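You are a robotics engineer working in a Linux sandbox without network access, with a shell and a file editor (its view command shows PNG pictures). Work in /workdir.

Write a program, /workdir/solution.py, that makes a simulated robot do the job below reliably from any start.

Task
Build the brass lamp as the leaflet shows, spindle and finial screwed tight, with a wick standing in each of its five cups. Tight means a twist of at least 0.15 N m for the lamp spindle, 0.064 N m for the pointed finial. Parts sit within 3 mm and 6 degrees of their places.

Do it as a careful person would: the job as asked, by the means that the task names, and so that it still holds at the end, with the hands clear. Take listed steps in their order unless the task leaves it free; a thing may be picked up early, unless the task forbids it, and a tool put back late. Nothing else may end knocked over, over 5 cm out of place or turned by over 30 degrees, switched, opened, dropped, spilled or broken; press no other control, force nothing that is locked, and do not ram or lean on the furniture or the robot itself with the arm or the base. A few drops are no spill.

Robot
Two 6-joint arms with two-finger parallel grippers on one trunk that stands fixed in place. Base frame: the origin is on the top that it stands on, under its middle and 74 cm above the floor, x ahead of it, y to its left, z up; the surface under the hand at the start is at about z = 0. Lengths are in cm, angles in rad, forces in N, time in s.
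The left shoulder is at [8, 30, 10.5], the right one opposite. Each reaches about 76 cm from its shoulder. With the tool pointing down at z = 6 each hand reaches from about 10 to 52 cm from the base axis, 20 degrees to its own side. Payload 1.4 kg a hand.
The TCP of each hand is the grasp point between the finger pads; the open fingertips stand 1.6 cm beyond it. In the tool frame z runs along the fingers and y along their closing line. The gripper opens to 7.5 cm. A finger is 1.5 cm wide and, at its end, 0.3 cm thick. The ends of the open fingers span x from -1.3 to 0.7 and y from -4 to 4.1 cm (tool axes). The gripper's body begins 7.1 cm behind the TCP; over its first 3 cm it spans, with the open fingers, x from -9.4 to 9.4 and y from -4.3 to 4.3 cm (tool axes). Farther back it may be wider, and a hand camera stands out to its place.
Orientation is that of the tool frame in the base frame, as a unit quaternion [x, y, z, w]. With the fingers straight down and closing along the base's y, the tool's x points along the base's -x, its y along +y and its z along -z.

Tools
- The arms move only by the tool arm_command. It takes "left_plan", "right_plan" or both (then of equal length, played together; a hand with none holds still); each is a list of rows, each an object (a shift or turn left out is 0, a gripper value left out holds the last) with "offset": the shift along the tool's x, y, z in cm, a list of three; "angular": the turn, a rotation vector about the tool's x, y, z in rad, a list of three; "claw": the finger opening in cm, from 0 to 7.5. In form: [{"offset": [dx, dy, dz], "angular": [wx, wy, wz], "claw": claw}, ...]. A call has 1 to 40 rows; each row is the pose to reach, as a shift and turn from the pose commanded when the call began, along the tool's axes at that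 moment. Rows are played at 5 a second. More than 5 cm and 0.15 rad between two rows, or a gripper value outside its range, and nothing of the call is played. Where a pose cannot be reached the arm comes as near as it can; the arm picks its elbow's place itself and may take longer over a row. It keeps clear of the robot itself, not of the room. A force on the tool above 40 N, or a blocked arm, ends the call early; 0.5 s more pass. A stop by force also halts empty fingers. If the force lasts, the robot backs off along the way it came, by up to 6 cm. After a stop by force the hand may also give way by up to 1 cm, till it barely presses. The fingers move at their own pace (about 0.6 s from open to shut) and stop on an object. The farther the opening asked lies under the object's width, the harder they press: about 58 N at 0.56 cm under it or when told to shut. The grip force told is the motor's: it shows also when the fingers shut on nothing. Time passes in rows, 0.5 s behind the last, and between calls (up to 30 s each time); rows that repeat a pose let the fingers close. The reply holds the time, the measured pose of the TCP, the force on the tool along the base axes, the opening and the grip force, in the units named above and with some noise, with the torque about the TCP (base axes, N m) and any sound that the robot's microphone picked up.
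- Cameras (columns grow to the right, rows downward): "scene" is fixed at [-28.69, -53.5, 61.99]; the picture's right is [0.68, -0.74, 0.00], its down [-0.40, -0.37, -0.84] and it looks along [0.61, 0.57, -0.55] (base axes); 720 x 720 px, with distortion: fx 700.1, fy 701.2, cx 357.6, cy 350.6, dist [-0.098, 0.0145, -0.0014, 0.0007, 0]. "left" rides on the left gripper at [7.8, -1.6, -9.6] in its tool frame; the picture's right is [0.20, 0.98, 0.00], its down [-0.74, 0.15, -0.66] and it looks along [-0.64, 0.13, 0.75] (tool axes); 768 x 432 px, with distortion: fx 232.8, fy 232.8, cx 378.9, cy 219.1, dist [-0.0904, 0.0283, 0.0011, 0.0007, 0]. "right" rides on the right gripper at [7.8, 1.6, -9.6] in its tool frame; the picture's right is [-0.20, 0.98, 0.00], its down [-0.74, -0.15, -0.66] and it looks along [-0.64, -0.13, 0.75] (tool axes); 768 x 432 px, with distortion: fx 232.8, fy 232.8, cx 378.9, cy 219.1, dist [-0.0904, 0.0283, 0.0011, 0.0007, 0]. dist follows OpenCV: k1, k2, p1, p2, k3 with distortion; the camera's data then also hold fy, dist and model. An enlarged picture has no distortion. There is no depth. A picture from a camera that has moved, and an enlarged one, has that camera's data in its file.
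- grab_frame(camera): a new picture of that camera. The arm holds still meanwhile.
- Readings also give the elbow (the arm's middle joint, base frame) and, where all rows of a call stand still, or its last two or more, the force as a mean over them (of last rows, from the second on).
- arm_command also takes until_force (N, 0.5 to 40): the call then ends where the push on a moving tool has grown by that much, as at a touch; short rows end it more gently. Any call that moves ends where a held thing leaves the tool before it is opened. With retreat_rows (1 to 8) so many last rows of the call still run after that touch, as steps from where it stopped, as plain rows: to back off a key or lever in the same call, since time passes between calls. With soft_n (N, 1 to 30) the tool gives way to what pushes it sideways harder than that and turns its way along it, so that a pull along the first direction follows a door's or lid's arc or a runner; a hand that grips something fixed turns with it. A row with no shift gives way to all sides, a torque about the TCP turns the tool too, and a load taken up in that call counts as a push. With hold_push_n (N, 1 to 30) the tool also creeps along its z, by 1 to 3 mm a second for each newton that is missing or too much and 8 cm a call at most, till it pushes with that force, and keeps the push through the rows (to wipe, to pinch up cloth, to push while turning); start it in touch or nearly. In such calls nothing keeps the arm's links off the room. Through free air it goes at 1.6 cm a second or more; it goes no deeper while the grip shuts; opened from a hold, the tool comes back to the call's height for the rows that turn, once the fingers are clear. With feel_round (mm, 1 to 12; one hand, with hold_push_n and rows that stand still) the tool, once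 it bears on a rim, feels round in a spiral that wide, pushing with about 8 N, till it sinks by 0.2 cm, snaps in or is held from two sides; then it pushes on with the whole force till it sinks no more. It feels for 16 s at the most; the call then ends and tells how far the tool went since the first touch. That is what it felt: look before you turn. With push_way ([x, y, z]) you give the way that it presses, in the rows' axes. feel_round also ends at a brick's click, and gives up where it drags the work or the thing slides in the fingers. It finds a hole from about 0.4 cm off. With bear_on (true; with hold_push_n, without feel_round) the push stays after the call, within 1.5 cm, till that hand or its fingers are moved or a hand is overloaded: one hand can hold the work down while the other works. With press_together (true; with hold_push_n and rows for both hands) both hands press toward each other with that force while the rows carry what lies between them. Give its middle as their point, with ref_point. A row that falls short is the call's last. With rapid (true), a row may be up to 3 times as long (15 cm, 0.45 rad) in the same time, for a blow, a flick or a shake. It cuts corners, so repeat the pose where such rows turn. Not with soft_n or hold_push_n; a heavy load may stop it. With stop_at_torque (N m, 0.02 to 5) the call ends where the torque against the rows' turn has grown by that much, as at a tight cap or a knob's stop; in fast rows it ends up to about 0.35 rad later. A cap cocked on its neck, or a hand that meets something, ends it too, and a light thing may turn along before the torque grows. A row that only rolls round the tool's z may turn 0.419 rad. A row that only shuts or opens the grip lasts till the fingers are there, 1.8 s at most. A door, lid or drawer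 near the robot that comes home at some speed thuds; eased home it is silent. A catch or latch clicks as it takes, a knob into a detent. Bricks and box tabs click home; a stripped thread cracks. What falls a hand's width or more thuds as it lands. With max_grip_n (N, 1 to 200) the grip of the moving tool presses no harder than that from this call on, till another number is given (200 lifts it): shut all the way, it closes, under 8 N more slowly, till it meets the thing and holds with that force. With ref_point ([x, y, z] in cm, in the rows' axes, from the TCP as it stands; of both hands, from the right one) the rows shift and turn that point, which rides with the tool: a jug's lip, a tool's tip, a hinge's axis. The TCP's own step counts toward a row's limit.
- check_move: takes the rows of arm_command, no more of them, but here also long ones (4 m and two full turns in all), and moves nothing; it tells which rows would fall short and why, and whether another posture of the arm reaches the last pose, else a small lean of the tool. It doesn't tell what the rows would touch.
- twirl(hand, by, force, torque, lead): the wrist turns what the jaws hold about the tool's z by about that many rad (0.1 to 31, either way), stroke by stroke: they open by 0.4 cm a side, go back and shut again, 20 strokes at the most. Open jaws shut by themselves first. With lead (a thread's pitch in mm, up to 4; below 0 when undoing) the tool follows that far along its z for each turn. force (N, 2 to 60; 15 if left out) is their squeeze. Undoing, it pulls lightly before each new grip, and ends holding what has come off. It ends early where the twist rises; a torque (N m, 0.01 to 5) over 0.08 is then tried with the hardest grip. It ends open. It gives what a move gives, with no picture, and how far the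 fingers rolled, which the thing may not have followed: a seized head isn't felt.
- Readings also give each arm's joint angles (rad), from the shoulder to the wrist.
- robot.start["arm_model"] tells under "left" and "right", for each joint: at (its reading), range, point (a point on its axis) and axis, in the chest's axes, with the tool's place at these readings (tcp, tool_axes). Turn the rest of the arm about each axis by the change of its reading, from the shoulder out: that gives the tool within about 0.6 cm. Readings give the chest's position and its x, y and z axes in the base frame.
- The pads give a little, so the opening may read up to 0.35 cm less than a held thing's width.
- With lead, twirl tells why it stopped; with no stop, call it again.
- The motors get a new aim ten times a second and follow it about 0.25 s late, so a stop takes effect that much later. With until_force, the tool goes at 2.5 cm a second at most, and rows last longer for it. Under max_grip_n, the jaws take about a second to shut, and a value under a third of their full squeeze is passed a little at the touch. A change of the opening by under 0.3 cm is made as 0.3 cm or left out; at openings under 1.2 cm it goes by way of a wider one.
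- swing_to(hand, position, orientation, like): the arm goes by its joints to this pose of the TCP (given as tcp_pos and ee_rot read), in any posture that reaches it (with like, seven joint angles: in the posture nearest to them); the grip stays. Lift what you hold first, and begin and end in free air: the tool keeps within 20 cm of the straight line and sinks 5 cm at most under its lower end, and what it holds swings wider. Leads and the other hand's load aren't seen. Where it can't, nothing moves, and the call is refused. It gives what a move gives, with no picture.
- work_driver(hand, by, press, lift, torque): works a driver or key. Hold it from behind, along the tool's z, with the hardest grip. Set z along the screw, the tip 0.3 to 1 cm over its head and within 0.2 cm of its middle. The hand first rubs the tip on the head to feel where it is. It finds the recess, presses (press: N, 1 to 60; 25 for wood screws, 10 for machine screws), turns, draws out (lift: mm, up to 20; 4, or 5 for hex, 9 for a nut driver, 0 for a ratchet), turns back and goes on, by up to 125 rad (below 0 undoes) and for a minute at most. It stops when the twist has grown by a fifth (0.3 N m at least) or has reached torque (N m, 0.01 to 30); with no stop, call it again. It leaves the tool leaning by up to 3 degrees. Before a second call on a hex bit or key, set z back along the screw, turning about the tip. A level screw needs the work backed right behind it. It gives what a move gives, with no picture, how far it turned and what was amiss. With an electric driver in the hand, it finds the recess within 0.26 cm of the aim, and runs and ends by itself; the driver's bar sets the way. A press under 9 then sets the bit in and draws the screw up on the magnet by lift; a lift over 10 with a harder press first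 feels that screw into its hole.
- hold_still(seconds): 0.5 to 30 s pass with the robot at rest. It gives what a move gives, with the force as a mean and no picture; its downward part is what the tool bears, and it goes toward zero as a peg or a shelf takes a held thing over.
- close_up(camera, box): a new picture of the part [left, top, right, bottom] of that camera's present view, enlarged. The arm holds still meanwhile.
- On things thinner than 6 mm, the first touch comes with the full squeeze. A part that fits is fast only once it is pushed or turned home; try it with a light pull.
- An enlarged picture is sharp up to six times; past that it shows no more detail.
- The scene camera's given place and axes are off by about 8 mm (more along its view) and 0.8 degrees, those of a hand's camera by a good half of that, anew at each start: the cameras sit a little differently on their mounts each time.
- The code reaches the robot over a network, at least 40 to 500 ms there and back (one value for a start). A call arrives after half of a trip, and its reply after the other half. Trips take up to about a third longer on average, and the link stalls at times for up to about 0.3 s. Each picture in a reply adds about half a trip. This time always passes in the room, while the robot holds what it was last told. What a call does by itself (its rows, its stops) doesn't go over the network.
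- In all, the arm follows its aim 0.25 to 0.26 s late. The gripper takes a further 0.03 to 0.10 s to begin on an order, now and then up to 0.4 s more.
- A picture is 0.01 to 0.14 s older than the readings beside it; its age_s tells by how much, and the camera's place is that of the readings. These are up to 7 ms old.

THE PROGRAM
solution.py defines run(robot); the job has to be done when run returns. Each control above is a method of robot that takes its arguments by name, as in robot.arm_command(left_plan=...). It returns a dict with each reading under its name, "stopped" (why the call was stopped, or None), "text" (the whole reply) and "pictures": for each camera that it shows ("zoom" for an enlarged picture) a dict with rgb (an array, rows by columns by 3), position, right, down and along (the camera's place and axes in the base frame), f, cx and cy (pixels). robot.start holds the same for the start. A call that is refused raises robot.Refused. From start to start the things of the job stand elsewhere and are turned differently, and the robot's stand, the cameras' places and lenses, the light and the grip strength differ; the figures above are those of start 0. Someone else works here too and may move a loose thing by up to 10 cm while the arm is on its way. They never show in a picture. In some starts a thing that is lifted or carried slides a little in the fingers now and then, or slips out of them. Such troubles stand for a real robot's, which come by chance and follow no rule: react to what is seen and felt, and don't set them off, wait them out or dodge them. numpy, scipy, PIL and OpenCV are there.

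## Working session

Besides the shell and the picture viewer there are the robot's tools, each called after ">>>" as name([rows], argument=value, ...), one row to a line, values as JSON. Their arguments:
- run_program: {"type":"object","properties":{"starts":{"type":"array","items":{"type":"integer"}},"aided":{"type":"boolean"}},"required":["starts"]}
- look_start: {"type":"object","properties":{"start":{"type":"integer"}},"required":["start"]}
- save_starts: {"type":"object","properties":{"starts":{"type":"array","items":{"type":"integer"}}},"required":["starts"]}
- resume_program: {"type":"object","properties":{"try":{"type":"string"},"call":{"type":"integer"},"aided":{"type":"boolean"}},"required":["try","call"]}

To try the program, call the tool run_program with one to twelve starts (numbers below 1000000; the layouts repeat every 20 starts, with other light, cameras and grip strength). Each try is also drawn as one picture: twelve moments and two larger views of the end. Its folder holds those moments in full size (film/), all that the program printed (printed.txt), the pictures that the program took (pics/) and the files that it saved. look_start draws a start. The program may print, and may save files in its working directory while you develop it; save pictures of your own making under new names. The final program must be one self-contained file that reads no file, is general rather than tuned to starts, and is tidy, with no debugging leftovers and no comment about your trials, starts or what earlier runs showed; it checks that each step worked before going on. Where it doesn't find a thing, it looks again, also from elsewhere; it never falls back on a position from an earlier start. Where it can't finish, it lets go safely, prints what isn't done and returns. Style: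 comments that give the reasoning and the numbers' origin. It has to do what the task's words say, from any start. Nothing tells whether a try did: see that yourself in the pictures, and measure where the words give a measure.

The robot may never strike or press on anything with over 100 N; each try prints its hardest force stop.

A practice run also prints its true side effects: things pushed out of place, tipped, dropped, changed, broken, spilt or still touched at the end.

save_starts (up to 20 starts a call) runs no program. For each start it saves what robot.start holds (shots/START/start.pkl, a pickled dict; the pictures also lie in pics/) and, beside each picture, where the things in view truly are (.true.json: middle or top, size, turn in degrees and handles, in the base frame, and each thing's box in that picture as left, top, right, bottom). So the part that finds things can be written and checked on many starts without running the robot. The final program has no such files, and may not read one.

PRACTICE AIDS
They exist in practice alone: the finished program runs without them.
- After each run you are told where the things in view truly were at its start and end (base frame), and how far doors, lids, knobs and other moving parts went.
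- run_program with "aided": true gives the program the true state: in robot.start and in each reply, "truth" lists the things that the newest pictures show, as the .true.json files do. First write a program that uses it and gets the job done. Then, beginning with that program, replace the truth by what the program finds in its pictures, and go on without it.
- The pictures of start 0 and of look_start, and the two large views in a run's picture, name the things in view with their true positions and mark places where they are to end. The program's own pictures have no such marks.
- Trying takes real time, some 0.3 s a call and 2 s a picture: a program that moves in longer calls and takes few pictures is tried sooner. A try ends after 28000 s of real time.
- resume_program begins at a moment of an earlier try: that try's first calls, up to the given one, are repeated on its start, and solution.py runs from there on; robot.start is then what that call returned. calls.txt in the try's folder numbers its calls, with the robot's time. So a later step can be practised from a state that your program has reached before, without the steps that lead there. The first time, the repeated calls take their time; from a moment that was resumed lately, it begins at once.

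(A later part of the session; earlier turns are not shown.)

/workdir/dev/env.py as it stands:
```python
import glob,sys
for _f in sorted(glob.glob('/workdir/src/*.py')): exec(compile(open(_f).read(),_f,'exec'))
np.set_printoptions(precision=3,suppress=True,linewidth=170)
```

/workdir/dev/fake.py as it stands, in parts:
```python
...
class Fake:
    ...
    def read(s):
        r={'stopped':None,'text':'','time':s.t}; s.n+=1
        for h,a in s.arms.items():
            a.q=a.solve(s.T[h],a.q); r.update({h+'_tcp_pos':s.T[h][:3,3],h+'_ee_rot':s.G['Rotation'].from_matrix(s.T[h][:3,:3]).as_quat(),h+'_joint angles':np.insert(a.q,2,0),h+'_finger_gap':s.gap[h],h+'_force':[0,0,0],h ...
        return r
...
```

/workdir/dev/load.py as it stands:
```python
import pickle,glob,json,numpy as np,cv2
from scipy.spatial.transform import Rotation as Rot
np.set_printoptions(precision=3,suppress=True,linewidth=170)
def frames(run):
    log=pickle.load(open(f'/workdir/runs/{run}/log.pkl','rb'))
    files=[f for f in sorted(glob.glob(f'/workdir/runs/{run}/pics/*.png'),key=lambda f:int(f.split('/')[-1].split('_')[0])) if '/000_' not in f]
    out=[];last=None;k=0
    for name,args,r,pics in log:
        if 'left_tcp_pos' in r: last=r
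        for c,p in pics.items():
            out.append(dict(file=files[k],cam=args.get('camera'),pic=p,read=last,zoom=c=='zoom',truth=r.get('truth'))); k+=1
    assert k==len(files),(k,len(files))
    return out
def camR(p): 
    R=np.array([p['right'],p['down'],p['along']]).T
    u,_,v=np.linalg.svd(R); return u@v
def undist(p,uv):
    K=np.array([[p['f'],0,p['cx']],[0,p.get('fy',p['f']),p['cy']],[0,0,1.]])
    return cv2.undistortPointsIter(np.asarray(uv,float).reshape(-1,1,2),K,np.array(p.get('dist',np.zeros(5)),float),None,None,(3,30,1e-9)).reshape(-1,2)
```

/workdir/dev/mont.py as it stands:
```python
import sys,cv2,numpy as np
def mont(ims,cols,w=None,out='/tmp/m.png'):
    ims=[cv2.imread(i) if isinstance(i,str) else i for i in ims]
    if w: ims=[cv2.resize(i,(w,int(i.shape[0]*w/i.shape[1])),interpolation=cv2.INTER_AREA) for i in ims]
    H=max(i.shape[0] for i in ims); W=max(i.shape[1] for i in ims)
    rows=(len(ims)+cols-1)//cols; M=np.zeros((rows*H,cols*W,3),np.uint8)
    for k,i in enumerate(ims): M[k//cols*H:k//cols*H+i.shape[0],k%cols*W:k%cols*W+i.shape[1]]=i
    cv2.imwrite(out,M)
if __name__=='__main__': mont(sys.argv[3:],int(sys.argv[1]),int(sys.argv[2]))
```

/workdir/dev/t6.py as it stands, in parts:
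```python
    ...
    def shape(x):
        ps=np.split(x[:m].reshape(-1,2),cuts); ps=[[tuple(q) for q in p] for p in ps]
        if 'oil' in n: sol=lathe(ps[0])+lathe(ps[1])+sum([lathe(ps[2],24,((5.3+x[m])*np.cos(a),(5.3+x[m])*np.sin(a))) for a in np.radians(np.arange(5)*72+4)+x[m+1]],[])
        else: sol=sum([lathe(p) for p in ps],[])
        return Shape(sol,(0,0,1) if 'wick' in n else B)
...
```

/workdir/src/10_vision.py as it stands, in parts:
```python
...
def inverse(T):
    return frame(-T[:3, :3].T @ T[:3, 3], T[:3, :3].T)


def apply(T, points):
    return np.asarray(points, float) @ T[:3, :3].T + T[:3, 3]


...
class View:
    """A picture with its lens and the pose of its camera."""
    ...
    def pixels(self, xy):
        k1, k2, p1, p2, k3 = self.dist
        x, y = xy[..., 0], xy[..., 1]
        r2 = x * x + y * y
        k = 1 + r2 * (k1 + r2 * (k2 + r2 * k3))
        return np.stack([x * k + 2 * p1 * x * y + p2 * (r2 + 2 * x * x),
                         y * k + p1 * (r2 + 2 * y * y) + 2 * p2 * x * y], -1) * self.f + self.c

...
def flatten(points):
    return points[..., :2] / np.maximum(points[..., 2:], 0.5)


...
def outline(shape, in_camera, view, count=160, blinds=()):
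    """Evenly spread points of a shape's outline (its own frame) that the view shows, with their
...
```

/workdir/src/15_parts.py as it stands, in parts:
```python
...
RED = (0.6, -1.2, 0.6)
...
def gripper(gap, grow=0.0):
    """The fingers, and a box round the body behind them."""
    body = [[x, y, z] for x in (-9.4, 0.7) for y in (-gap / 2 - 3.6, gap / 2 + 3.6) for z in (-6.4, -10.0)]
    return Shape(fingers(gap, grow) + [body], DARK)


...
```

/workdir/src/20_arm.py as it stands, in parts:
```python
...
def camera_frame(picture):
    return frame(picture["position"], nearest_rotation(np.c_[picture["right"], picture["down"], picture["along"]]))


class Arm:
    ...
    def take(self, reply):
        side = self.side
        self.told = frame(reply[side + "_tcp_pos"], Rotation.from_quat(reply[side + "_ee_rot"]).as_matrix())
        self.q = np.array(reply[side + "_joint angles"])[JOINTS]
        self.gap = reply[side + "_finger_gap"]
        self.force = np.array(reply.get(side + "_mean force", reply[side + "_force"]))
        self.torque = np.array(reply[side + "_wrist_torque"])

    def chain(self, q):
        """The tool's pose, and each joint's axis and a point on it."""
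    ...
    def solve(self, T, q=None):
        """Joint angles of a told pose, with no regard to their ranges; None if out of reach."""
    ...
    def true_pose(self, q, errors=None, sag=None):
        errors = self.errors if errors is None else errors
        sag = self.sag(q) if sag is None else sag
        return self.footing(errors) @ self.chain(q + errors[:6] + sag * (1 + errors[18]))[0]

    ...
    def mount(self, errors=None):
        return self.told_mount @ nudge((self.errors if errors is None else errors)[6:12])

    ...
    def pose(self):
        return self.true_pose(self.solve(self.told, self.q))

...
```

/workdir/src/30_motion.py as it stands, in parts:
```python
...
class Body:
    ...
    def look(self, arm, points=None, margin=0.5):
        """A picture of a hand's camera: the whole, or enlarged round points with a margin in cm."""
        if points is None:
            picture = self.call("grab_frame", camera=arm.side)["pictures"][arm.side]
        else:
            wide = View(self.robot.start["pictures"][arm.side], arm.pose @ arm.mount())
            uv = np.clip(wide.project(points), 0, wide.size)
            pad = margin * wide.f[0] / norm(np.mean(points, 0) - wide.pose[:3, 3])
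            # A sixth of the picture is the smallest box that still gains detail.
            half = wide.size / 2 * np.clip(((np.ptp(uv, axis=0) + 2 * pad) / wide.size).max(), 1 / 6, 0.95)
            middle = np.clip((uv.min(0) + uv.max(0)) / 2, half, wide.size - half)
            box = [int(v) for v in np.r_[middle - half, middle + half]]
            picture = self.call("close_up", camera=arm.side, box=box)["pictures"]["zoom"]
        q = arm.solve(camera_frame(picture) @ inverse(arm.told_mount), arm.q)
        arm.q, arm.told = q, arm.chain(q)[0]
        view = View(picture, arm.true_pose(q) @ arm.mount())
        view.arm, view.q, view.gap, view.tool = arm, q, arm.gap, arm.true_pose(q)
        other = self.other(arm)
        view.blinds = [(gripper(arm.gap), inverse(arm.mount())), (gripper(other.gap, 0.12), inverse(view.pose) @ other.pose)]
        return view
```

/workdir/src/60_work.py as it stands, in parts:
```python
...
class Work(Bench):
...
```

>>> run_program(starts=[0,2,5,6,8,10,12,14,15,16,18,19], aided=true)

```text
start 0: the program ran to its end; ended at 32 s after 38 calls; force stops 0; side effects: none; picture: runs/013_start0/film.png
truly, at the start (base frame, cm): lamp foot middle [27.5, 1.4, 9.2], turned 82.0 degrees; drip dish middle [36.7, 34.6, 1.2], turned -95.0 degrees; bell piece middle [25.4, 21.2, 1.5], turned -95.0 degrees; vase piece middle [37.3, 19.6, 2.0], turned -95.0 degrees; fluted ball middle [26.1, 37.2, 1.4], turned -95.0 degrees; wide ring middle [25.9, 29.2, 1.0], turned -95.0 degrees; lotus piece middle [33.3, 25.3, 1.5], turned -95.0 degrees; five-cup oil dish middle [34.9, -27.2, 1.1], turned -85.0 degrees; ghee wick middle [22.9, -12.3, 1.9], turned 95.0 degrees; ghee wick middle [23.4, -17.3, 1.9], turned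 95.0 degrees; ghee wick middle [24.2, -27.2, 1.9], turned 95.0 degrees; ghee wick middle [24.6, -32.2, 1.9], turned 95.0 degrees; lamp spindle middle [36.7, -12.7, 2.6], turned 95.0 degrees; pointed finial middle [30.2, -13.2, 2.4], turned 95.0 degrees; red tray middle [32.1, 28.6, 0.6], turned -95.0 degrees; red tray middle [30.9, -21.7, 0.6], turned -85.0 degrees
truly, at the end (base frame, cm): lamp foot middle [27.5, 1.4, 9.2], turned 82.0 degrees; drip dish middle [36.7, 34.6, 1.2], turned -95.0 degrees; bell piece middle [25.4, 21.2, 1.5], turned -95.0 degrees; vase piece middle [37.3, 19.6, 2.0], turned -95.0 degrees; fluted ball middle [26.1, 37.2, 1.4], turned -95.0 degrees; wide ring middle [25.9, 29.2, 1.0], turned -95.0 degrees; lotus piece middle [33.3, 25.3, 1.5], turned -95.0 degrees; five-cup oil dish middle [34.9, -27.2, 1.1], turned -85.0 degrees; ghee wick middle [22.9, -12.3, 1.9], turned 95.0 degrees; ghee wick middle [23.4, -17.3, 1.9], turned 95.0 degrees; ghee wick middle [23.8, -22.2, 1.9], turned 95.0 degrees; ghee wick middle [24.2, -27.2, 1.9], turned 95.0 degrees; ghee wick middle [24.6, -32.2, 1.9], turned 95.0 degrees; lamp spindle middle [36.7, -12.7, 2.6], turned 95.0 degrees; pointed finial middle [30.2, -13.2, 2.4], turned 95.0 degrees; red tray middle [30.9, -21.7, 0.6], turned -85.0 degrees

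start 2: the program ran to its end; ended at 31 s after 38 calls; force stops 0; side effects: none; picture: runs/013_start2/film.png
truly, at the start (base frame, cm): lamp foot middle [24.6, 7.5, 9.2], turned -4.0 degrees; drip dish middle [35.8, 37.8, 1.2], turned -93.0 degrees; bell piece middle [25.0, 24.0, 1.5], turned -93.0 degrees; vase piece middle [37.0, 22.8, 2.0], turned -93.0 degrees; fluted ball middle [25.1, 40.0, 1.4], turned -93.0 degrees; wide ring middle [25.3, 32.0, 1.0], turned -93.0 degrees; lotus piece middle [32.8, 28.3, 1.5], turned -93.0 degrees; five-cup oil dish middle [33.2, -25.2, 1.1], turned -96.0 degrees; ghee wick middle [24.0, -8.4, 1.9], turned 84.0 degrees; ghee wick middle [23.6, -13.4, 1.9], turned 84.0 degrees; ghee wick middle [23.1, -18.4, 1.9], turned 84.0 degrees; ghee wick middle [22.6, -23.3, 1.9], turned 84.0 degrees; ghee wick middle [22.1, -28.3, 1.9], turned 84.0 degrees; lamp spindle middle [37.5, -11.2, 2.6], turned 84.0 degrees; pointed finial middle [31.1, -10.6, 2.4], turned 84.0 degrees; red tray middle [31.5, 31.6, 0.6], turned -93.0 degrees
truly, at the end (base frame, cm): lamp foot middle [24.6, 7.5, 9.2], turned -4.0 degrees; drip dish middle [35.8, 37.8, 1.2], turned -93.0 degrees; bell piece middle [25.0, 24.0, 1.5], turned -93.0 degrees; vase piece middle [37.0, 22.8, 2.0], turned -93.0 degrees; fluted ball middle [25.1, 40.0, 1.4], turned -93.0 degrees; wide ring middle [25.3, 32.0, 1.0], turned -93.0 degrees; lotus piece middle [32.8, 28.3, 1.5], turned -93.0 degrees; five-cup oil dish middle [33.2, -25.2, 1.1], turned -96.0 degrees; ghee wick middle [24.0, -8.4, 1.9], turned 84.0 degrees; ghee wick middle [23.6, -13.4, 1.9], turned 84.0 degrees; ghee wick middle [23.1, -18.4, 1.9], turned 84.0 degrees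; ghee wick middle [22.6, -23.3, 1.9], turned 84.0 degrees; ghee wick middle [22.1, -28.3, 1.9], turned 84.0 degrees; lamp spindle middle [37.5, -11.2, 2.6], turned 84.0 degrees; pointed finial middle [31.1, -10.6, 2.4], turned 84.0 degrees; red tray middle [31.5, 31.6, 0.6], turned -93.0 degrees

start 5: the program ran to its end; ended at 32 s after 38 calls; force stops 0; side effects: none; picture: runs/013_start5/film.png
truly, at the start (base frame, cm): lamp foot middle [27.9, -4.3, 9.2], turned 101.0 degrees; drip dish middle [37.1, 30.2, 1.2], turned -91.0 degrees; bell piece middle [26.9, 15.8, 1.5], turned -91.0 degrees; vase piece middle [38.9, 15.2, 2.0], turned -91.0 degrees; fluted ball middle [26.3, 31.8, 1.4], turned -91.0 degrees; wide ring middle [26.8, 23.8, 1.0], turned -91.0 degrees; lotus piece middle [34.5, 20.5, 1.5], turned -91.0 degrees; five-cup oil dish middle [34.9, -33.1, 1.1], turned -85.0 degrees; ghee wick middle [22.9, -18.2, 1.9], turned 95.0 degrees; ghee wick middle [23.4, -23.2, 1.9], turned 95.0 degrees; ghee wick middle [23.8, -28.2, 1.9], turned 95.0 degrees; ghee wick middle [24.2, -33.1, 1.9], turned 95.0 degrees; ghee wick middle [24.6, -38.1, 1.9], turned 95.0 degrees; lamp spindle middle [36.7, -18.6, 2.6], turned 95.0 degrees; pointed finial middle [30.2, -19.1, 2.4], turned 95.0 degrees; red tray middle [33.0, 23.8, 0.6], turned -91.0 degrees
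truly, at the end (base frame, cm): lamp foot middle [27.9, -4.3, 9.2], turned 101.0 degrees; drip dish middle [37.1, 30.2, 1.2], turned -91.0 degrees; bell piece middle [26.9, 15.8, 1.5], turned -91.0 degrees; vase piece middle [38.9, 15.2, 2.0], turned -91.0 degrees; fluted ball middle [26.3, 31.8, 1.4], turned -91.0 degrees; wide ring middle [26.8, 23.8, 1.0], turned -91.0 degrees; lotus piece middle [34.5, 20.5, 1.5], turned -91.0 degrees; five-cup oil dish middle [34.9, -33.1, 1.1], turned -85.0 degrees; ghee wick middle [22.9, -18.2, 1.9], turned 95.0 degrees; ghee wick middle [23.4, -23.2, 1.9], turned 95.0 degrees; ghee wick middle [23.8, -28.2, 1.9], turned 95.0 degrees; ghee wick middle [24.2, -33.1, 1.9], turned 95.0 degrees; ghee wick middle [24.6, -38.1, 1.9], turned 95.0 degrees; lamp spindle middle [36.7, -18.6, 2.6], turned 95.0 degrees; pointed finial middle [30.2, -19.1, 2.4], turned 95.0 degrees; red tray middle [31.0, -27.6, 0.6], turned -85.0 degrees

start 6: the program ran to its end; ended at 37 s after 38 calls; force stops 0; side effects: none; picture: runs/013_start6/film.png
truly, at the start (base frame, cm): lamp foot middle [20.7, -3.1, 9.2], turned 57.0 degrees; drip dish middle [28.6, 31.5, 1.2], turned -85.0 degrees; bell piece middle [20.0, 16.1, 1.5], turned -85.0 degrees; vase piece middle [32.0, 16.8, 2.0], turned -85.0 degrees; fluted ball middle [17.7, 32.0, 1.4], turned -85.0 degrees; wide ring middle [19.1, 24.1, 1.0], turned -85.0 degrees; lotus piece middle [27.0, 21.6, 1.5], turned -85.0 degrees; five-cup oil dish middle [27.9, -35.1, 1.1], turned -96.0 degrees; ghee wick middle [17.9, -28.2, 1.9], turned 84.0 degrees; ghee wick middle [17.4, -33.1, 1.9], turned 84.0 degrees; ghee wick middle [16.8, -38.1, 1.9], turned 84.0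 degrees; lamp spindle middle [32.5, -21.2, 2.6], turned 84.0 degrees; pointed finial middle [26.0, -20.5, 2.4], turned 84.0 degrees; red tray middle [25.1, -29.0, 0.6], turned -96.0 degrees; red tray middle [25.2, 24.7, 0.6], turned -85.0 degrees; lamp leaflet middle [51.4, 9.8, 13.3], turned -87.0 degrees
truly, at the end (base frame, cm): lamp foot middle [20.7, -3.1, 9.2], turned 57.0 degrees; drip dish middle [28.6, 31.5, 1.2], turned -85.0 degrees; bell piece middle [20.0, 16.1, 1.5], turned -85.0 degrees; vase piece middle [32.0, 16.8, 2.0], turned -85.0 degrees; fluted ball middle [17.7, 32.0, 1.4], turned -85.0 degrees; wide ring middle [19.1, 24.1, 1.0], turned -85.0 degrees; lotus piece middle [27.0, 21.6, 1.5], turned -85.0 degrees; five-cup oil dish middle [27.9, -35.1, 1.1], turned -96.0 degrees; ghee wick middle [19.0, -18.2, 1.9], turned 84.0 degrees; ghee wick middle [18.5, -23.2, 1.9], turned 84.0 degrees; ghee wick middle [17.9, -28.2, 1.9], turned 84.0 degrees; ghee wick middle [17.4, -33.1, 1.9], turned 84.0 degrees; ghee wick middle [16.8, -38.1, 1.9], turned 84.0 degrees; lamp spindle middle [32.5, -21.2, 2.6], turned 84.0 degrees; pointed finial middle [26.0, -20.5, 2.4], turned 84.0 degrees; red tray middle [25.1, -29.0, 0.6], turned -96.0 degrees

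start 8: the program ran to its end; ended at 39 s after 38 calls; force stops 0; side effects: none; picture: runs/013_start8/film.png
truly, at the start (base frame, cm): lamp foot middle [36.8, 7.5, 9.2], turned 173.0 degrees; drip dish middle [36.1, 39.8, 1.2], turned -102.0 degrees; bell piece middle [23.3, 27.7, 1.5], turned -102.0 degrees; vase piece middle [35.0, 24.7, 2.0], turned -102.0 degrees; fluted ball middle [25.8, 43.5, 1.4], turned -102.0 degrees; wide ring middle [24.8, 35.5, 1.0], turned -102.0 degrees; lotus piece middle [31.7, 30.8, 1.5], turned -102.0 degrees; five-cup oil dish middle [36.9, -25.7, 1.1], turned -87.0 degrees; ghee wick middle [25.3, -10.5, 1.9], turned 93.0 degrees; ghee wick middle [25.6, -15.5, 1.9], turned 93.0 degrees; ghee wick middle [25.9, -20.5, 1.9], turned 93.0 degrees; ghee wick middle [26.2, -25.5, 1.9], turned 93.0 degrees; ghee wick middle [26.5, -30.5, 1.9], turned 93.0 degrees; lamp spindle middle [39.1, -11.3, 2.6], turned 93.0 degrees; pointed finial middle [32.6, -11.6, 2.4], turned 93.0 degrees; red tray middle [30.8, 34.3, 0.6], turned -102.0 degrees
truly, at the end (base frame, cm): lamp foot middle [36.8, 7.5, 9.2], turned 173.0 degrees; drip dish middle [36.1, 39.8, 1.2], turned -102.0 degrees; bell piece middle [23.3, 27.7, 1.5], turned -102.0 degrees; vase piece middle [35.0, 24.7, 2.0], turned -102.0 degrees; fluted ball middle [25.8, 43.5, 1.4], turned -102.0 degrees; wide ring middle [24.8, 35.5, 1.0], turned -102.0 degrees; lotus piece middle [31.7, 30.8, 1.5], turned -102.0 degrees; five-cup oil dish middle [36.9, -25.7, 1.1], turned -87.0 degrees; ghee wick middle [25.3, -10.5, 1.9], turned 93.0 degrees; ghee wick middle [25.6, -15.5, 1.9], turned 93.0 degrees; ghee wick middle [25.9, -20.5, 1.9],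 turned 93.0 degrees; ghee wick middle [26.2, -25.5, 1.9], turned 93.0 degrees; ghee wick middle [26.5, -30.5, 1.9], turned 93.0 degrees; lamp spindle middle [39.1, -11.3, 2.6], turned 93.0 degrees; pointed finial middle [32.6, -11.6, 2.4], turned 93.0 degrees; red tray middle [30.8, 34.3, 0.6], turned -102.0 degrees

start 10: the program ran to its end; ended at 29 s after 38 calls; force stops 0; side effects: none; picture: runs/013_start10/film.png
truly, at the start (base frame, cm): lamp foot middle [34.9, 11.9, 9.2], turned -6.0 degrees; drip dish middle [35.5, 41.9, 1.2], turned -90.0 degrees; bell piece middle [25.5, 27.5, 1.5], turned -90.0 degrees; vase piece middle [37.5, 27.0, 2.0], turned -90.0 degrees; fluted ball middle [24.7, 43.5, 1.4], turned -90.0 degrees; wide ring middle [25.3, 35.5, 1.0], turned -90.0 degrees; lotus piece middle [33.0, 32.3, 1.5], turned -90.0 degrees; five-cup oil dish middle [34.2, -19.4, 1.1], turned -95.0 degrees; ghee wick middle [24.9, -2.8, 1.9], turned 85.0 degrees; ghee wick middle [24.4, -7.8, 1.9], turned 85.0 degrees; ghee wick middle [24.0, -12.7, 1.9], turned 85.0 degrees; ghee wick middle [23.6, -17.7, 1.9], turned 85.0 degrees; ghee wick middle [23.2, -22.7, 1.9], turned 85.0 degrees; lamp spindle middle [38.4, -5.4, 2.6], turned 85.0 degrees; pointed finial middle [31.9, -4.9, 2.4], turned 85.0 degrees; red tray middle [31.5, 35.5, 0.6], turned -90.0 degrees
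truly, at the end (base frame, cm): lamp foot middle [34.9, 11.9, 9.2], turned -6.0 degrees; drip dish middle [35.5, 41.9, 1.2], turned -90.0 degrees; bell piece middle [25.5, 27.5, 1.5], turned -90.0 degrees; vase piece middle [37.5, 27.0, 2.0], turned -90.0 degrees; fluted ball middle [24.7, 43.5, 1.4], turned -90.0 degrees; wide ring middle [25.3, 35.5, 1.0], turned -90.0 degrees; lotus piece middle [33.0, 32.3, 1.5], turned -90.0 degrees; five-cup oil dish middle [34.2, -19.4, 1.1], turned -95.0 degrees; ghee wick middle [24.9, -2.8, 1.9], turned 85.0 degrees; ghee wick middle [24.4, -7.8, 1.9], turned 85.0 degrees; ghee wick middle [24.0, -12.7, 1.9], turned 85.0 degrees; ghee wick middle [23.6, -17.7, 1.9], turned 85.0 degrees; ghee wick middle [23.2, -22.7, 1.9], turned 85.0 degrees; lamp spindle middle [38.4, -5.4, 2.6], turned 85.0 degrees; pointed finial middle [31.9, -4.9, 2.4], turned 85.0 degrees; red tray middle [31.5, 35.5, 0.6], turned -90.0 degrees

start 12: the program ran to its end; ended at 30 s after 38 calls; force stops 0; side effects: none; picture: runs/013_start12/film.png
truly, at the start (base frame, cm): lamp foot middle [32.4, 7.2, 9.2], turned 28.0 degrees; drip dish middle [35.5, 36.9, 1.2], turned -90.0 degrees; bell piece middle [25.5, 22.5, 1.5], turned -90.0 degrees; vase piece middle [37.5, 22.0, 2.0], turned -90.0 degrees; fluted ball middle [24.7, 38.5, 1.4], turned -90.0 degrees; wide ring middle [25.3, 30.5, 1.0], turned -90.0 degrees; lotus piece middle [33.0, 27.3, 1.5], turned -90.0 degrees; five-cup oil dish middle [34.6, -22.0, 1.1], turned -87.0 degrees; ghee wick middle [23.2, -6.7, 1.9], turned 93.0 degrees; ghee wick middle [23.4, -11.7, 1.9], turned 93.0 degrees; ghee wick middle [23.7, -16.7, 1.9], turned 93.0 degrees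; lamp spindle middle [37.0, -7.6, 2.6], turned 93.0 degrees; pointed finial middle [30.5, -7.9, 2.4], turned 93.0 degrees; red tray middle [31.5, 30.5, 0.6], turned -90.0 degrees; red tray middle [30.8, -16.4, 0.6], turned -87.0 degrees; lamp leaflet middle [56.4, -5.2, 13.3], turned -91.0 degrees
truly, at the end (base frame, cm): lamp foot middle [32.4, 7.2, 9.2], turned 28.0 degrees; drip dish middle [35.5, 36.9, 1.2], turned -90.0 degrees; bell piece middle [25.5, 22.5, 1.5], turned -90.0 degrees; vase piece middle [37.5, 22.0, 2.0], turned -90.0 degrees; fluted ball middle [24.7, 38.5, 1.4], turned -90.0 degrees; wide ring middle [25.3, 30.5, 1.0], turned -90.0 degrees; lotus piece middle [33.0, 27.3, 1.5], turned -90.0 degrees; five-cup oil dish middle [34.6, -22.0, 1.1], turned -87.0 degrees; ghee wick middle [23.2, -6.7, 1.9], turned 93.0 degrees; ghee wick middle [23.4, -11.7, 1.9], turned 93.0 degrees; ghee wick middle [23.7, -16.7, 1.9], turned 93.0 degrees; ghee wick middle [23.9, -21.7, 1.9], turned 93.0 degrees; ghee wick middle [24.1, -26.7, 1.9], turned 93.0 degrees; lamp spindle middle [37.0, -7.6, 2.6], turned 93.0 degrees; pointed finial middle [30.5, -7.9, 2.4], turned 93.0 degrees; red tray middle [31.5, 30.5, 0.6], turned -90.0 degrees

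start 14: the program ran to its end; ended at 35 s after 38 calls; force stops 0; side effects: none; picture: runs/013_start14/film.png
truly, at the start (base frame, cm): lamp foot middle [30.3, 12.0, 9.2], turned 146.0 degrees; drip dish middle [29.4, 41.9, 1.2], turned -91.0 degrees; bell piece middle [19.3, 27.6, 1.5], turned -91.0 degrees; vase piece middle [31.2, 26.9, 2.0], turned -91.0 degrees; fluted ball middle [18.7, 43.6, 1.4], turned -91.0 degrees; wide ring middle [19.2, 35.6, 1.0], turned -91.0 degrees; lotus piece middle [26.8, 32.3, 1.5], turned -91.0 degrees; five-cup oil dish middle [30.3, -19.2, 1.1], turned -91.0 degrees; ghee wick middle [20.0, -3.1, 1.9], turned 89.0 degrees; ghee wick middle [19.9, -8.1, 1.9], turned 89.0 degrees; ghee wick middle [19.8, -13.1, 1.9], turned 89.0 degrees; ghee wick middle [19.7, -18.1, 1.9], turned 89.0 degrees; ghee wick middle [19.5, -23.1, 1.9], turned 89.0 degrees; lamp spindle middle [33.7, -5.0, 2.6], turned 89.0 degrees; pointed finial middle [27.2, -4.8, 2.4], turned 89.0 degrees; red tray middle [25.4, 35.5, 0.6], turned -91.0 degrees
truly, at the end (base frame, cm): lamp foot middle [30.3, 12.0, 9.2], turned 146.0 degrees; drip dish middle [29.4, 41.9, 1.2], turned -91.0 degrees; bell piece middle [19.3, 27.6, 1.5], turned -91.0 degrees; vase piece middle [31.2, 26.9, 2.0], turned -91.0 degrees; fluted ball middle [18.7, 43.6, 1.4], turned -91.0 degrees; wide ring middle [19.2, 35.6, 1.0], turned -91.0 degrees; lotus piece middle [26.8, 32.3, 1.5], turned -91.0 degrees; five-cup oil dish middle [30.3, -19.2, 1.1], turned -91.0 degrees; ghee wick middle [20.0, -3.1, 1.9], turned 89.0 degrees; ghee wick middle [19.9, -8.1, 1.9], turned 89.0 degrees; ghee wick middle [19.8, -13.1, 1.9], turned 89.0 degrees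; ghee wick middle [19.7, -18.1, 1.9], turned 89.0 degrees; ghee wick middle [19.5, -23.1, 1.9], turned 89.0 degrees; lamp spindle middle [33.7, -5.0, 2.6], turned 89.0 degrees; pointed finial middle [27.2, -4.8, 2.4], turned 89.0 degrees; red tray middle [25.4, 35.5, 0.6], turned -91.0 degrees

start 15: the program ran to its end; ended at 29 s after 38 calls; force stops 0; side effects: none; picture: runs/013_start15/film.png
truly, at the start (base frame, cm): lamp foot middle [37.0, -3.4, 9.2], turned -95.0 degrees; drip dish middle [35.1, 27.0, 1.2], turned -91.0 degrees; bell piece middle [24.9, 12.7, 1.5], turned -91.0 degrees; vase piece middle [36.9, 12.0, 2.0], turned -91.0 degrees; fluted ball middle [24.4, 28.7, 1.4], turned -91.0 degrees; wide ring middle [24.8, 20.7, 1.0], turned -91.0 degrees; lotus piece middle [32.5, 17.4, 1.5], turned -91.0 degrees; five-cup oil dish middle [35.2, -36.0, 1.1], turned -86.0 degrees; ghee wick middle [23.5, -20.9, 1.9], turned 94.0 degrees; ghee wick middle [23.8, -25.9, 1.9], turned 94.0 degrees; ghee wick middle [24.2, -30.9, 1.9], turned 94.0 degrees; ghee wick middle [24.5, -35.8, 1.9], turned 94.0 degrees; ghee wick middle [24.8, -40.8, 1.9], turned 94.0 degrees; lamp spindle middle [37.3, -21.5, 2.6], turned 94.0 degrees; pointed finial middle [30.8, -21.9, 2.4], turned 94.0 degrees; red tray middle [31.3, -30.4, 0.6], turned -86.0 degrees
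truly, at the end (base frame, cm): lamp foot middle [37.0, -3.4, 9.2], turned -95.0 degrees; drip dish middle [35.1, 27.0, 1.2], turned -91.0 degrees; bell piece middle [24.9, 12.7, 1.5], turned -91.0 degrees; vase piece middle [36.9, 12.0, 2.0], turned -91.0 degrees; fluted ball middle [24.4, 28.7, 1.4], turned -91.0 degrees; wide ring middle [24.8, 20.7, 1.0], turned -91.0 degrees; lotus piece middle [32.5, 17.4, 1.5], turned -91.0 degrees; five-cup oil dish middle [35.2, -36.0, 1.1], turned -86.0 degrees; ghee wick middle [23.5, -20.9, 1.9], turned 94.0 degrees; ghee wick middle [23.8, -25.9, 1.9], turned 94.0 degrees; ghee wick middle [24.2, -30.9, 1.9], turned 94.0 degrees; ghee wick middle [24.5, -35.8, 1.9], turned 94.0 degrees; ghee wick middle [24.8, -40.8, 1.9], turned 94.0 degrees; lamp spindle middle [37.3, -21.5, 2.6], turned 94.0 degrees; pointed finial middle [30.8, -21.9, 2.4], turned 94.0 degrees; red tray middle [31.3, -30.4, 0.6], turned -86.0 degrees

start 16: the program ran to its end; ended at 28 s after 38 calls; force stops 0; side effects: none; picture: runs/013_start16/film.png
truly, at the start (base frame, cm): lamp foot middle [28.3, 1.5, 9.2], turned -80.0 degrees; drip dish middle [36.4, 35.9, 1.2], turned -96.0 degrees; bell piece middle [24.9, 22.5, 1.5], turned -96.0 degrees; vase piece middle [36.8, 20.8, 2.0], turned -96.0 degrees; fluted ball middle [25.8, 38.5, 1.4], turned -96.0 degrees; wide ring middle [25.6, 30.5, 1.0], turned -96.0 degrees; lotus piece middle [32.9, 26.6, 1.5], turned -96.0 degrees; five-cup oil dish middle [33.1, -30.7, 1.1], turned -103.0 degrees; ghee wick middle [26.2, -13.0, 1.9], turned 77.0 degrees; ghee wick middle [25.1, -17.8, 1.9], turned 77.0 degrees; ghee wick middle [24.0, -22.7, 1.9], turned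 77.0 degrees; ghee wick middle [21.8, -32.5, 1.9], turned 77.0 degrees; lamp spindle middle [39.2, -17.4, 2.6], turned 77.0 degrees; pointed finial middle [32.9, -16.0, 2.4], turned 77.0 degrees; red tray middle [31.7, 29.9, 0.6], turned -96.0 degrees; red tray middle [31.0, -24.3, 0.6], turned -103.0 degrees
truly, at the end (base frame, cm): lamp foot middle [28.3, 1.5, 9.2], turned -80.0 degrees; drip dish middle [36.4, 35.9, 1.2], turned -96.0 degrees; bell piece middle [24.9, 22.5, 1.5], turned -96.0 degrees; vase piece middle [36.8, 20.8, 2.0], turned -96.0 degrees; fluted ball middle [25.8, 38.5, 1.4], turned -96.0 degrees; wide ring middle [25.6, 30.5, 1.0], turned -96.0 degrees; lotus piece middle [32.9, 26.6, 1.5], turned -96.0 degrees; five-cup oil dish middle [33.1, -30.7, 1.1], turned -103.0 degrees; ghee wick middle [26.2, -13.0, 1.9], turned 77.0 degrees; ghee wick middle [25.1, -17.8, 1.9], turned 77.0 degrees; ghee wick middle [24.0, -22.7, 1.9], turned 77.0 degrees; ghee wick middle [22.9, -27.6, 1.9], turned 77.0 degrees; ghee wick middle [21.8, -32.5, 1.9], turned 77.0 degrees; lamp spindle middle [39.2, -17.4, 2.6], turned 77.0 degrees; pointed finial middle [32.9, -16.0, 2.4], turned 77.0 degrees; red tray middle [31.7, 29.9, 0.6], turned -96.0 degrees

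start 18: the program ran to its end; ended at 41 s after 38 calls; force stops 0; side effects: none; picture: runs/013_start18/film.png
truly, at the start (base frame, cm): lamp foot middle [23.7, 12.1, 9.2], turned 88.0 degrees; drip dish middle [35.8, 43.0, 1.2], turned -93.0 degrees; bell piece middle [25.0, 29.1, 1.5], turned -93.0 degrees; vase piece middle [36.9, 27.9, 2.0], turned -93.0 degrees; fluted ball middle [25.1, 45.1, 1.4], turned -93.0 degrees; wide ring middle [25.3, 37.1, 1.0], turned -93.0 degrees; lotus piece middle [32.8, 33.5, 1.5], turned -93.0 degrees; five-cup oil dish middle [34.3, -19.2, 1.1], turned -95.0 degrees; ghee wick middle [24.9, -2.6, 1.9], turned 85.0 degrees; ghee wick middle [24.5, -7.6, 1.9], turned 85.0 degrees; ghee wick middle [24.1, -12.6, 1.9], turned 85.0 degrees; ghee wick middle [23.7, -17.6, 1.9], turned 85.0 degrees; ghee wick middle [23.3, -22.6, 1.9], turned 85.0 degrees; lamp spindle middle [38.4, -5.2, 2.6], turned 85.0 degrees; pointed finial middle [31.9, -4.7, 2.4], turned 85.0 degrees; red tray middle [31.4, 36.7, 0.6], turned -93.0 degrees
truly, at the end (base frame, cm): lamp foot middle [23.7, 12.1, 9.2], turned 88.0 degrees; drip dish middle [35.8, 43.0, 1.2], turned -93.0 degrees; bell piece middle [25.0, 29.1, 1.5], turned -93.0 degrees; vase piece middle [36.9, 27.9, 2.0], turned -93.0 degrees; fluted ball middle [25.1, 45.1, 1.4], turned -93.0 degrees; wide ring middle [25.3, 37.1, 1.0], turned -93.0 degrees; lotus piece middle [32.8, 33.5, 1.5], turned -93.0 degrees; five-cup oil dish middle [34.3, -19.2, 1.1], turned -95.0 degrees; ghee wick middle [24.9, -2.6, 1.9], turned 85.0 degrees; ghee wick middle [24.5, -7.6, 1.9], turned 85.0 degrees; ghee wick middle [24.1, -12.6, 1.9], turned 85.0 degrees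; ghee wick middle [23.7, -17.6, 1.9], turned 85.0 degrees; ghee wick middle [23.3, -22.6, 1.9], turned 85.0 degrees; lamp spindle middle [38.4, -5.2, 2.6], turned 85.0 degrees; pointed finial middle [31.9, -4.7, 2.4], turned 85.0 degrees; red tray middle [31.4, 36.7, 0.6], turned -93.0 degrees

start 19: the program ran to its end; ended at 28 s after 38 calls; force stops 0; side effects: none; picture: runs/013_start19/film.png
truly, at the start (base frame, cm): lamp foot middle [26.1, 2.0, 9.2], turned -56.0 degrees; drip dish middle [36.3, 36.2, 1.2], turned -89.0 degrees; bell piece middle [26.6, 21.6, 1.5], turned -89.0 degrees; vase piece middle [38.7, 21.3, 2.0], turned -89.0 degrees; fluted ball middle [25.5, 37.5, 1.4], turned -89.0 degrees; wide ring middle [26.3, 29.6, 1.0], turned -89.0 degrees; lotus piece middle [34.0, 26.5, 1.5], turned -89.0 degrees; five-cup oil dish middle [35.5, -29.6, 1.1], turned -90.0 degrees; ghee wick middle [24.9, -23.7, 1.9], turned 90.0 degrees; ghee wick middle [24.8, -28.7, 1.9], turned 90.0 degrees; ghee wick middle [24.8, -33.7, 1.9], turned 90.0 degrees; lamp spindle middle [38.7, -15.3, 2.6], turned 90.0 degrees; pointed finial middle [32.2, -15.3, 2.4], turned 90.0 degrees; red tray middle [32.5, 29.7, 0.6], turned -89.0 degrees; red tray middle [32.1, -23.8, 0.6], turned -90.0 degrees; lamp leaflet middle [58.2, 11.1, 13.3], turned -91.0 degrees
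truly, at the end (base frame, cm): lamp foot middle [26.1, 2.0, 9.2], turned -56.0 degrees; drip dish middle [36.3, 36.2, 1.2], turned -89.0 degrees; bell piece middle [26.6, 21.6, 1.5], turned -89.0 degrees; vase piece middle [38.7, 21.3, 2.0], turned -89.0 degrees; fluted ball middle [25.5, 37.5, 1.4], turned -89.0 degrees; wide ring middle [26.3, 29.6, 1.0], turned -89.0 degrees; lotus piece middle [34.0, 26.5, 1.5], turned -89.0 degrees; five-cup oil dish middle [35.5, -29.6, 1.1], turned -90.0 degrees; ghee wick middle [25.0, -13.7, 1.9], turned 90.0 degrees; ghee wick middle [24.9, -18.7, 1.9], turned 90.0 degrees; ghee wick middle [24.9, -23.7, 1.9], turned 90.0 degrees; ghee wick middle [24.8, -28.7, 1.9], turned 90.0 degrees; ghee wick middle [24.8, -33.7, 1.9], turned 90.0 degrees; lamp spindle middle [38.7, -15.3, 2.6], turned 90.0 degrees; pointed finial middle [32.2, -15.3, 2.4], turned 90.0 degrees; red tray middle [32.5, 29.7, 0.6], turned -89.0 degrees
```

```bash
cd /workdir; ls runs/013_start6/pics | head -40 | tr '\n' ' '; python3 dev/mont.py 4 480 $(ls runs/013_start6/pics/*.png | grep -v 000_ | grep -v zoom) $(ls runs/013_start18/pics/*.png | grep -v 000_| grep -v zoom)
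```

```text
000_left.json 000_left.png 000_right.json 000_right.png 000_scene.json 000_scene.png 003_left.json 003_left.png 007_left.json 007_left.png 010_left.json 010_left.png 014_left.json 014_left.png 017_left.json 017_left.png 021_left.json 021_left.png 022_zoom.json 022_zoom.png 025_right.json 025_right.png 029_right.json 029_right.png 032_right.json 032_right.png 036_right.json 036_right.png 039_right.json 039_right.png 043_right.json 043_right.png 044_zoom.json 044_zoom.png 
```

View /tmp/m.png

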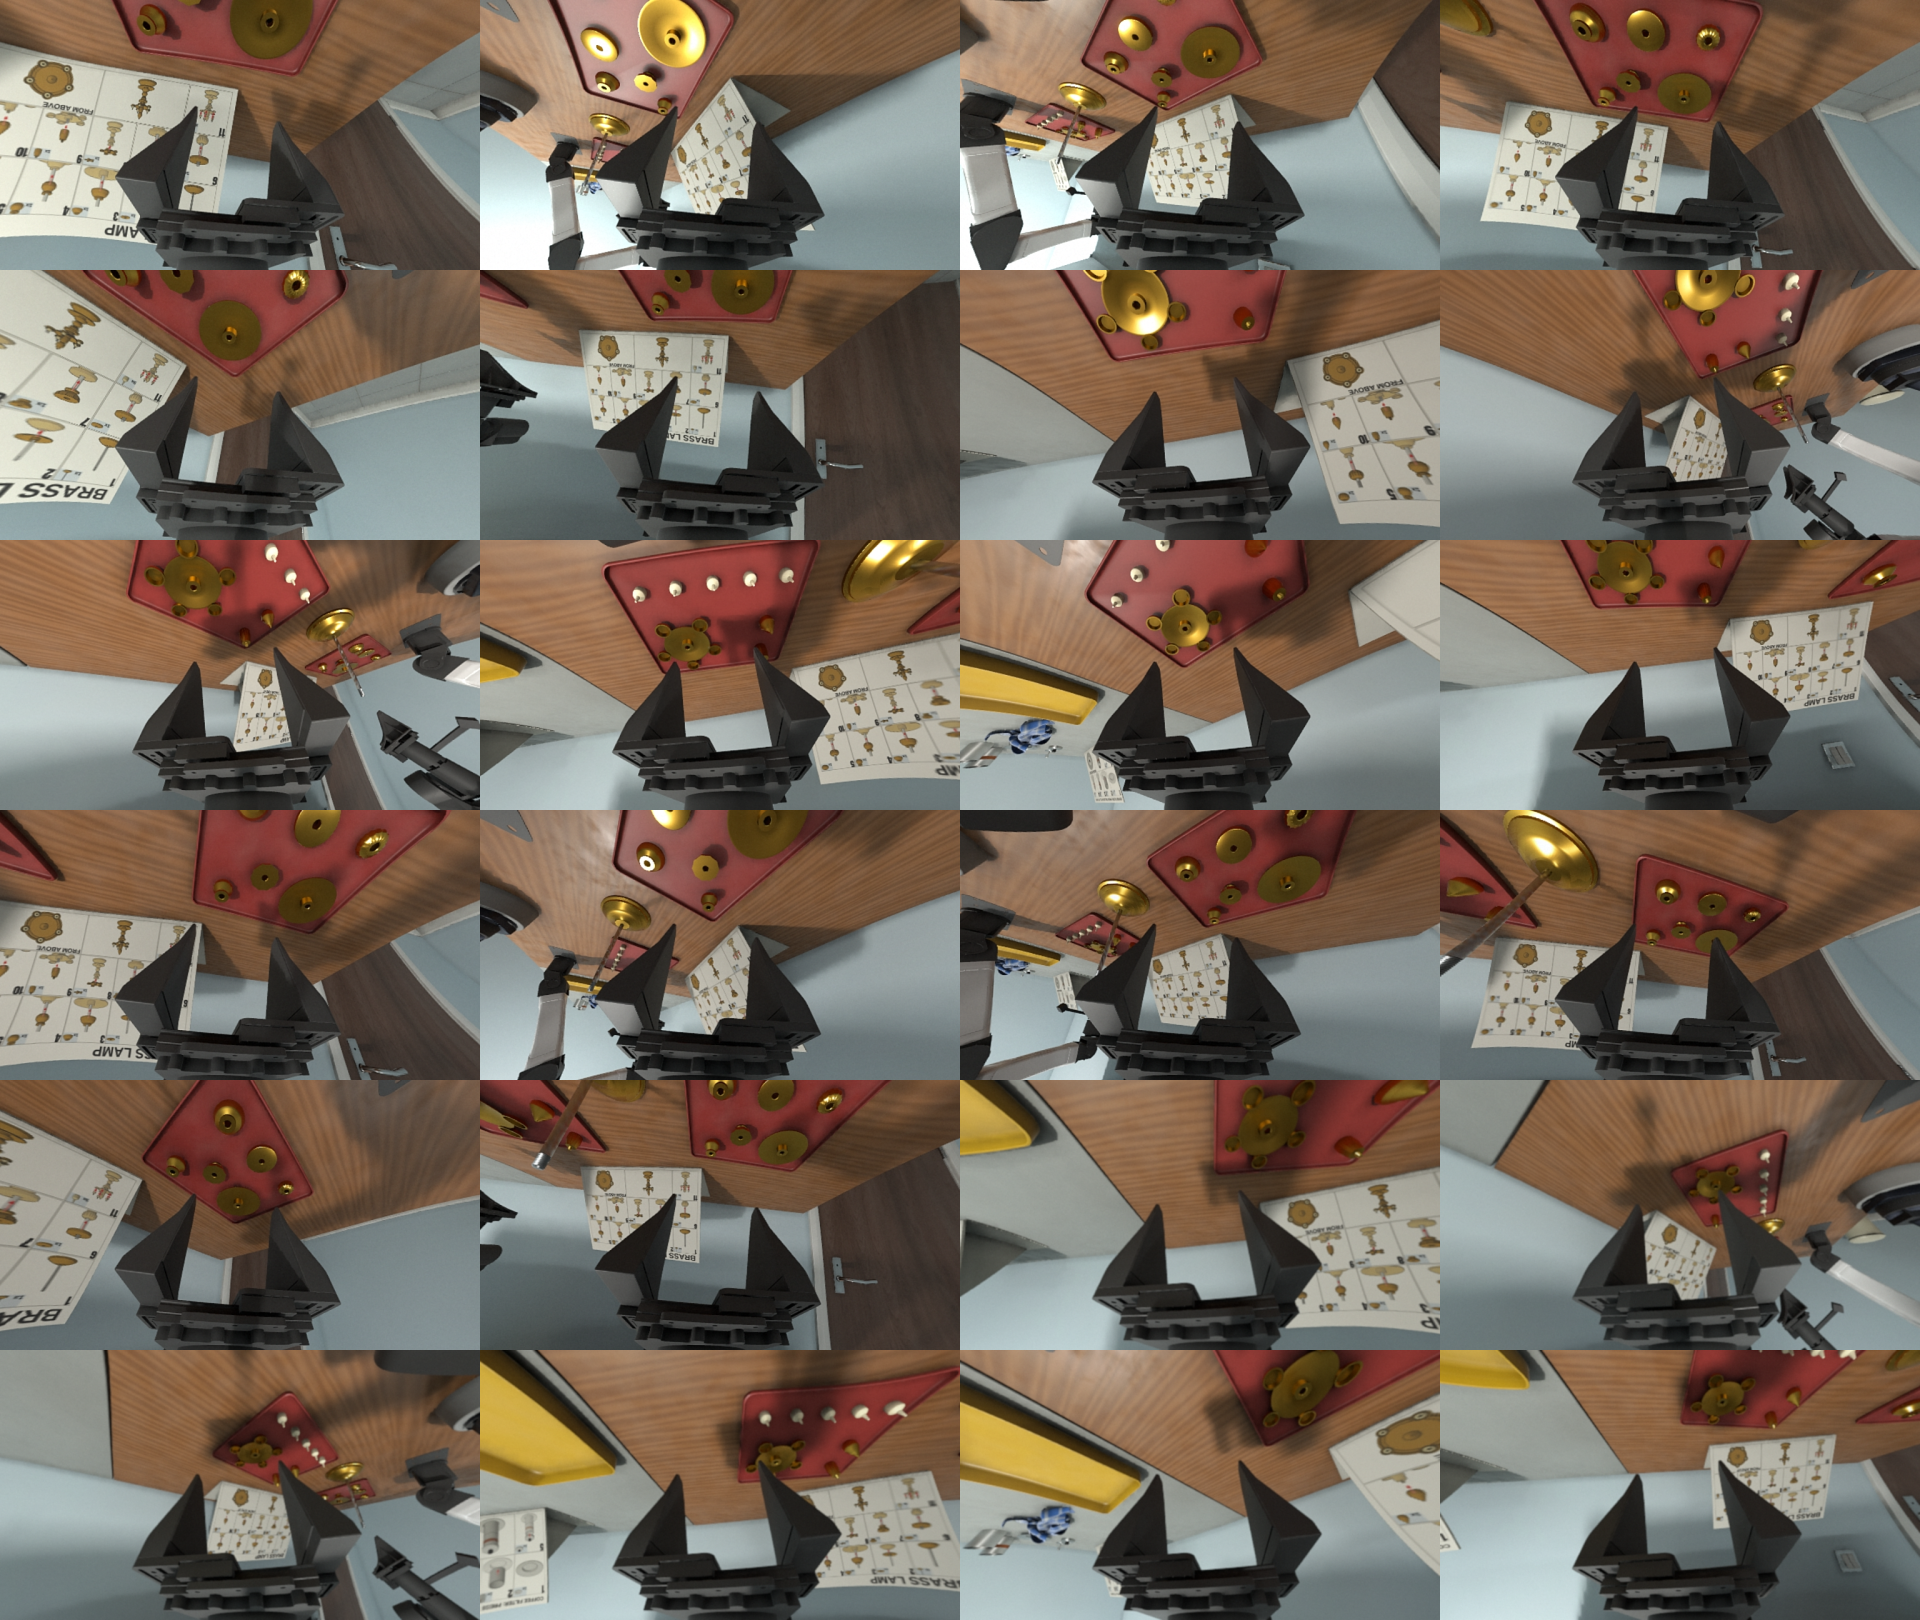

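```bash
cd /workdir; cat > dev/rec.py <<'E'
exec(open('/workdir/dev/env.py').read())
import pickle,time,sys,json,os
sys.path.insert(0,'/workdir/dev')
import load
from mont import mont
class Rec:
    class Refused(Exception): pass
    def __init__(s,run):
        s.start=pickle.load(open(f'/workdir/runs/{run}/start.pkl','rb'))
        for c,p in s.start['pictures'].items(): p['rgb']=cv2.imread(f'/workdir/runs/{run}/pics/000_{c}.png')[:,:,::-1]
        s.frames=load.frames(run); s.log=pickle.load(open(f'/workdir/runs/{run}/log.pkl','rb'))
        T={}
        for r in [s.start]+[l[2] for l in s.log]:
            for t in r.get('truth') or []: T.setdefault((t['name'],tuple(np.round(t['centre'][:2]))),t)
        s.truth=list(T.values())
def recview(b,f):
    arm=b.left if f['cam']=='left' else b.right
    b.left.take(f['read']); b.right.take(f['read'])
    v=b.view(arm,dict(f['pic'],rgb=cv2.imread(f['file'])[:,:,::-1])); v.file=f['file']; v.zoom=f['zoom']; v.truth=f['truth']; return v
def drawv(v,things,col=(0,255,0),im=None,r=10):
    im=v.rgb[:,:,::-1].astype(np.uint8).copy() if im is None else im
    for t in things:
        C=inverse(v.pose)@t.pose; p,n=outline(t.shape,C,v,200)
        if len(p):
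            for u in v.pixels(flatten(apply(C,p))): cv2.circle(im,tuple((u*16).astype(int).tolist()),r,col,-1,cv2.LINE_AA,4)
    return im
E
python3 - <<'E'
import re
p='/workdir/src/30_motion.py'; s=open(p).read()
i=s.index("        q = arm.solve(camera_frame(picture)")
s=s[:i]+'''        return self.view(arm, picture)

    def view(self, arm, picture):
        q = arm.solve(camera_frame(picture) @ inverse(arm.told_mount), arm.q)
        arm.q, arm.told = q, arm.chain(q)[0]
        view = View(picture, arm.true_pose(q) @ arm.mount())
        other = self.other(arm)
        view.arm, view.q, view.gap, view.tool = arm, q, arm.gap, arm.true_pose(q)
        view.blinds = [(gripper(arm.gap), inverse(arm.mount())), (gripper(other.gap, 0.12), inverse(view.pose) @ other.pose)]
        return view
'''
open(p,'w').write(s)
E
cat > /tmp/r.py <<'E'
exec(open('/workdir/dev/rec.py').read())
ims=[]
for n in (0,2,5,6,8,10,12,14,15,16,18,19):
    r=Rec(f'013_start{n}'); b=Work(r); V=[recview(b,f) for f in r.frames]
    for v in (V[2],V[9]):
        L=np.log(v.smooth+12); s=L@np.array(RED,np.float32); g=L[...,1]-L[...,2]
        ims.append(np.dstack([np.clip(s*400,0,255),np.clip(g*200,0,255),(s>.27)*255]).astype(np.uint8)[:300])
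    # pixel middle: register zoom on wide
    for w,z in ((V[5],V[6]),(V[12],V[13])):
        uv=np.stack(np.meshgrid(np.arange(768.),np.arange(432.)),-1); xy=(uv-z.c)/z.f
        P=np.dstack([xy,np.ones(xy.shape[:2])])@(w.pose[:3,:3].T@z.pose[:3,:3]).T; m=w.pixels(P[...,:2]/P[...,2:]).astype(np.float32)
        A=cv2.remap(w.rgb.mean(2),m[...,0],m[...,1],cv2.INTER_CUBIC); B=cv2.GaussianBlur(z.rgb.mean(2),(0,0),2.5)
        try:
            _,M=cv2.findTransformECC(B,A,np.eye(2,3,dtype=np.float32),cv2.MOTION_TRANSLATION); print(n,round(z.f[0]/w.f[0],2),M[:,2]*w.f[0]/z.f[0],z.c,end=' | ')
        except Exception as e: pass
    print()
mont(ims,4,480)
E
python3 /tmp/r.py
```

```text
0 4.04 [-0.201 -0.525] [388.1 278.5] | 0 4.06 [-1.627 -0.541] [373.1 278.6] | 
2 4.06 [-0.222 -0.437] [386.  276.8] | 2 4.02 [-0.955 -0.752] [373.5 278.2] | 
5 4.06 [-0.269 -0.466] [398.9 276.8] | 5 4.04 [-0.985 -0.622] [379.7 278.5] | 
6 4.11 [-0.444 -0.49 ] [394.8 275.3] | 6 4.06 [-0.763 -0.594] [377.3 278.6] | 
8 4.06 [-0.537 -0.525] [386.  276.8] | 8 4.04 [-0.655 -0.431] [371.1 278.6] | 
10 4.04 [-0.27 -0.71] [388.1 278.5] | 10 4.04 [-1.085 -0.444] [375.6 278.3] | 
12 3.97 [-0.371 -0.347] [398.5 287.8] | 12 3.97 [-0.661 -0.781] [381.8 279.6] | 
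14 4.02 [-0.436 -0.486] [390.1 284.5] | 14 4.02 [-0.798 -0.527] [377.7 278.2] | 
15 4.01 [-0.133 -0.184] [398.7 286.7] | 15 4.02 [-0.935 -0.611] [381.8 269.9] | 
16 4.06 [-0.185 -0.344] [394.7 276.8] | 16 4.04 [-0.836 -0.397] [375.3 276.2] | 
18 4.06 [-0.499 -0.449] [390.2 276.8] | 18 4.02 [-0.681 -0.453] [373.5 278.2] | 
19 4.04 [-0.322 -0.553] [400.9 276.5] | 19 4.04 [-1.061 -0.436] [379.7 274.4] | 
```

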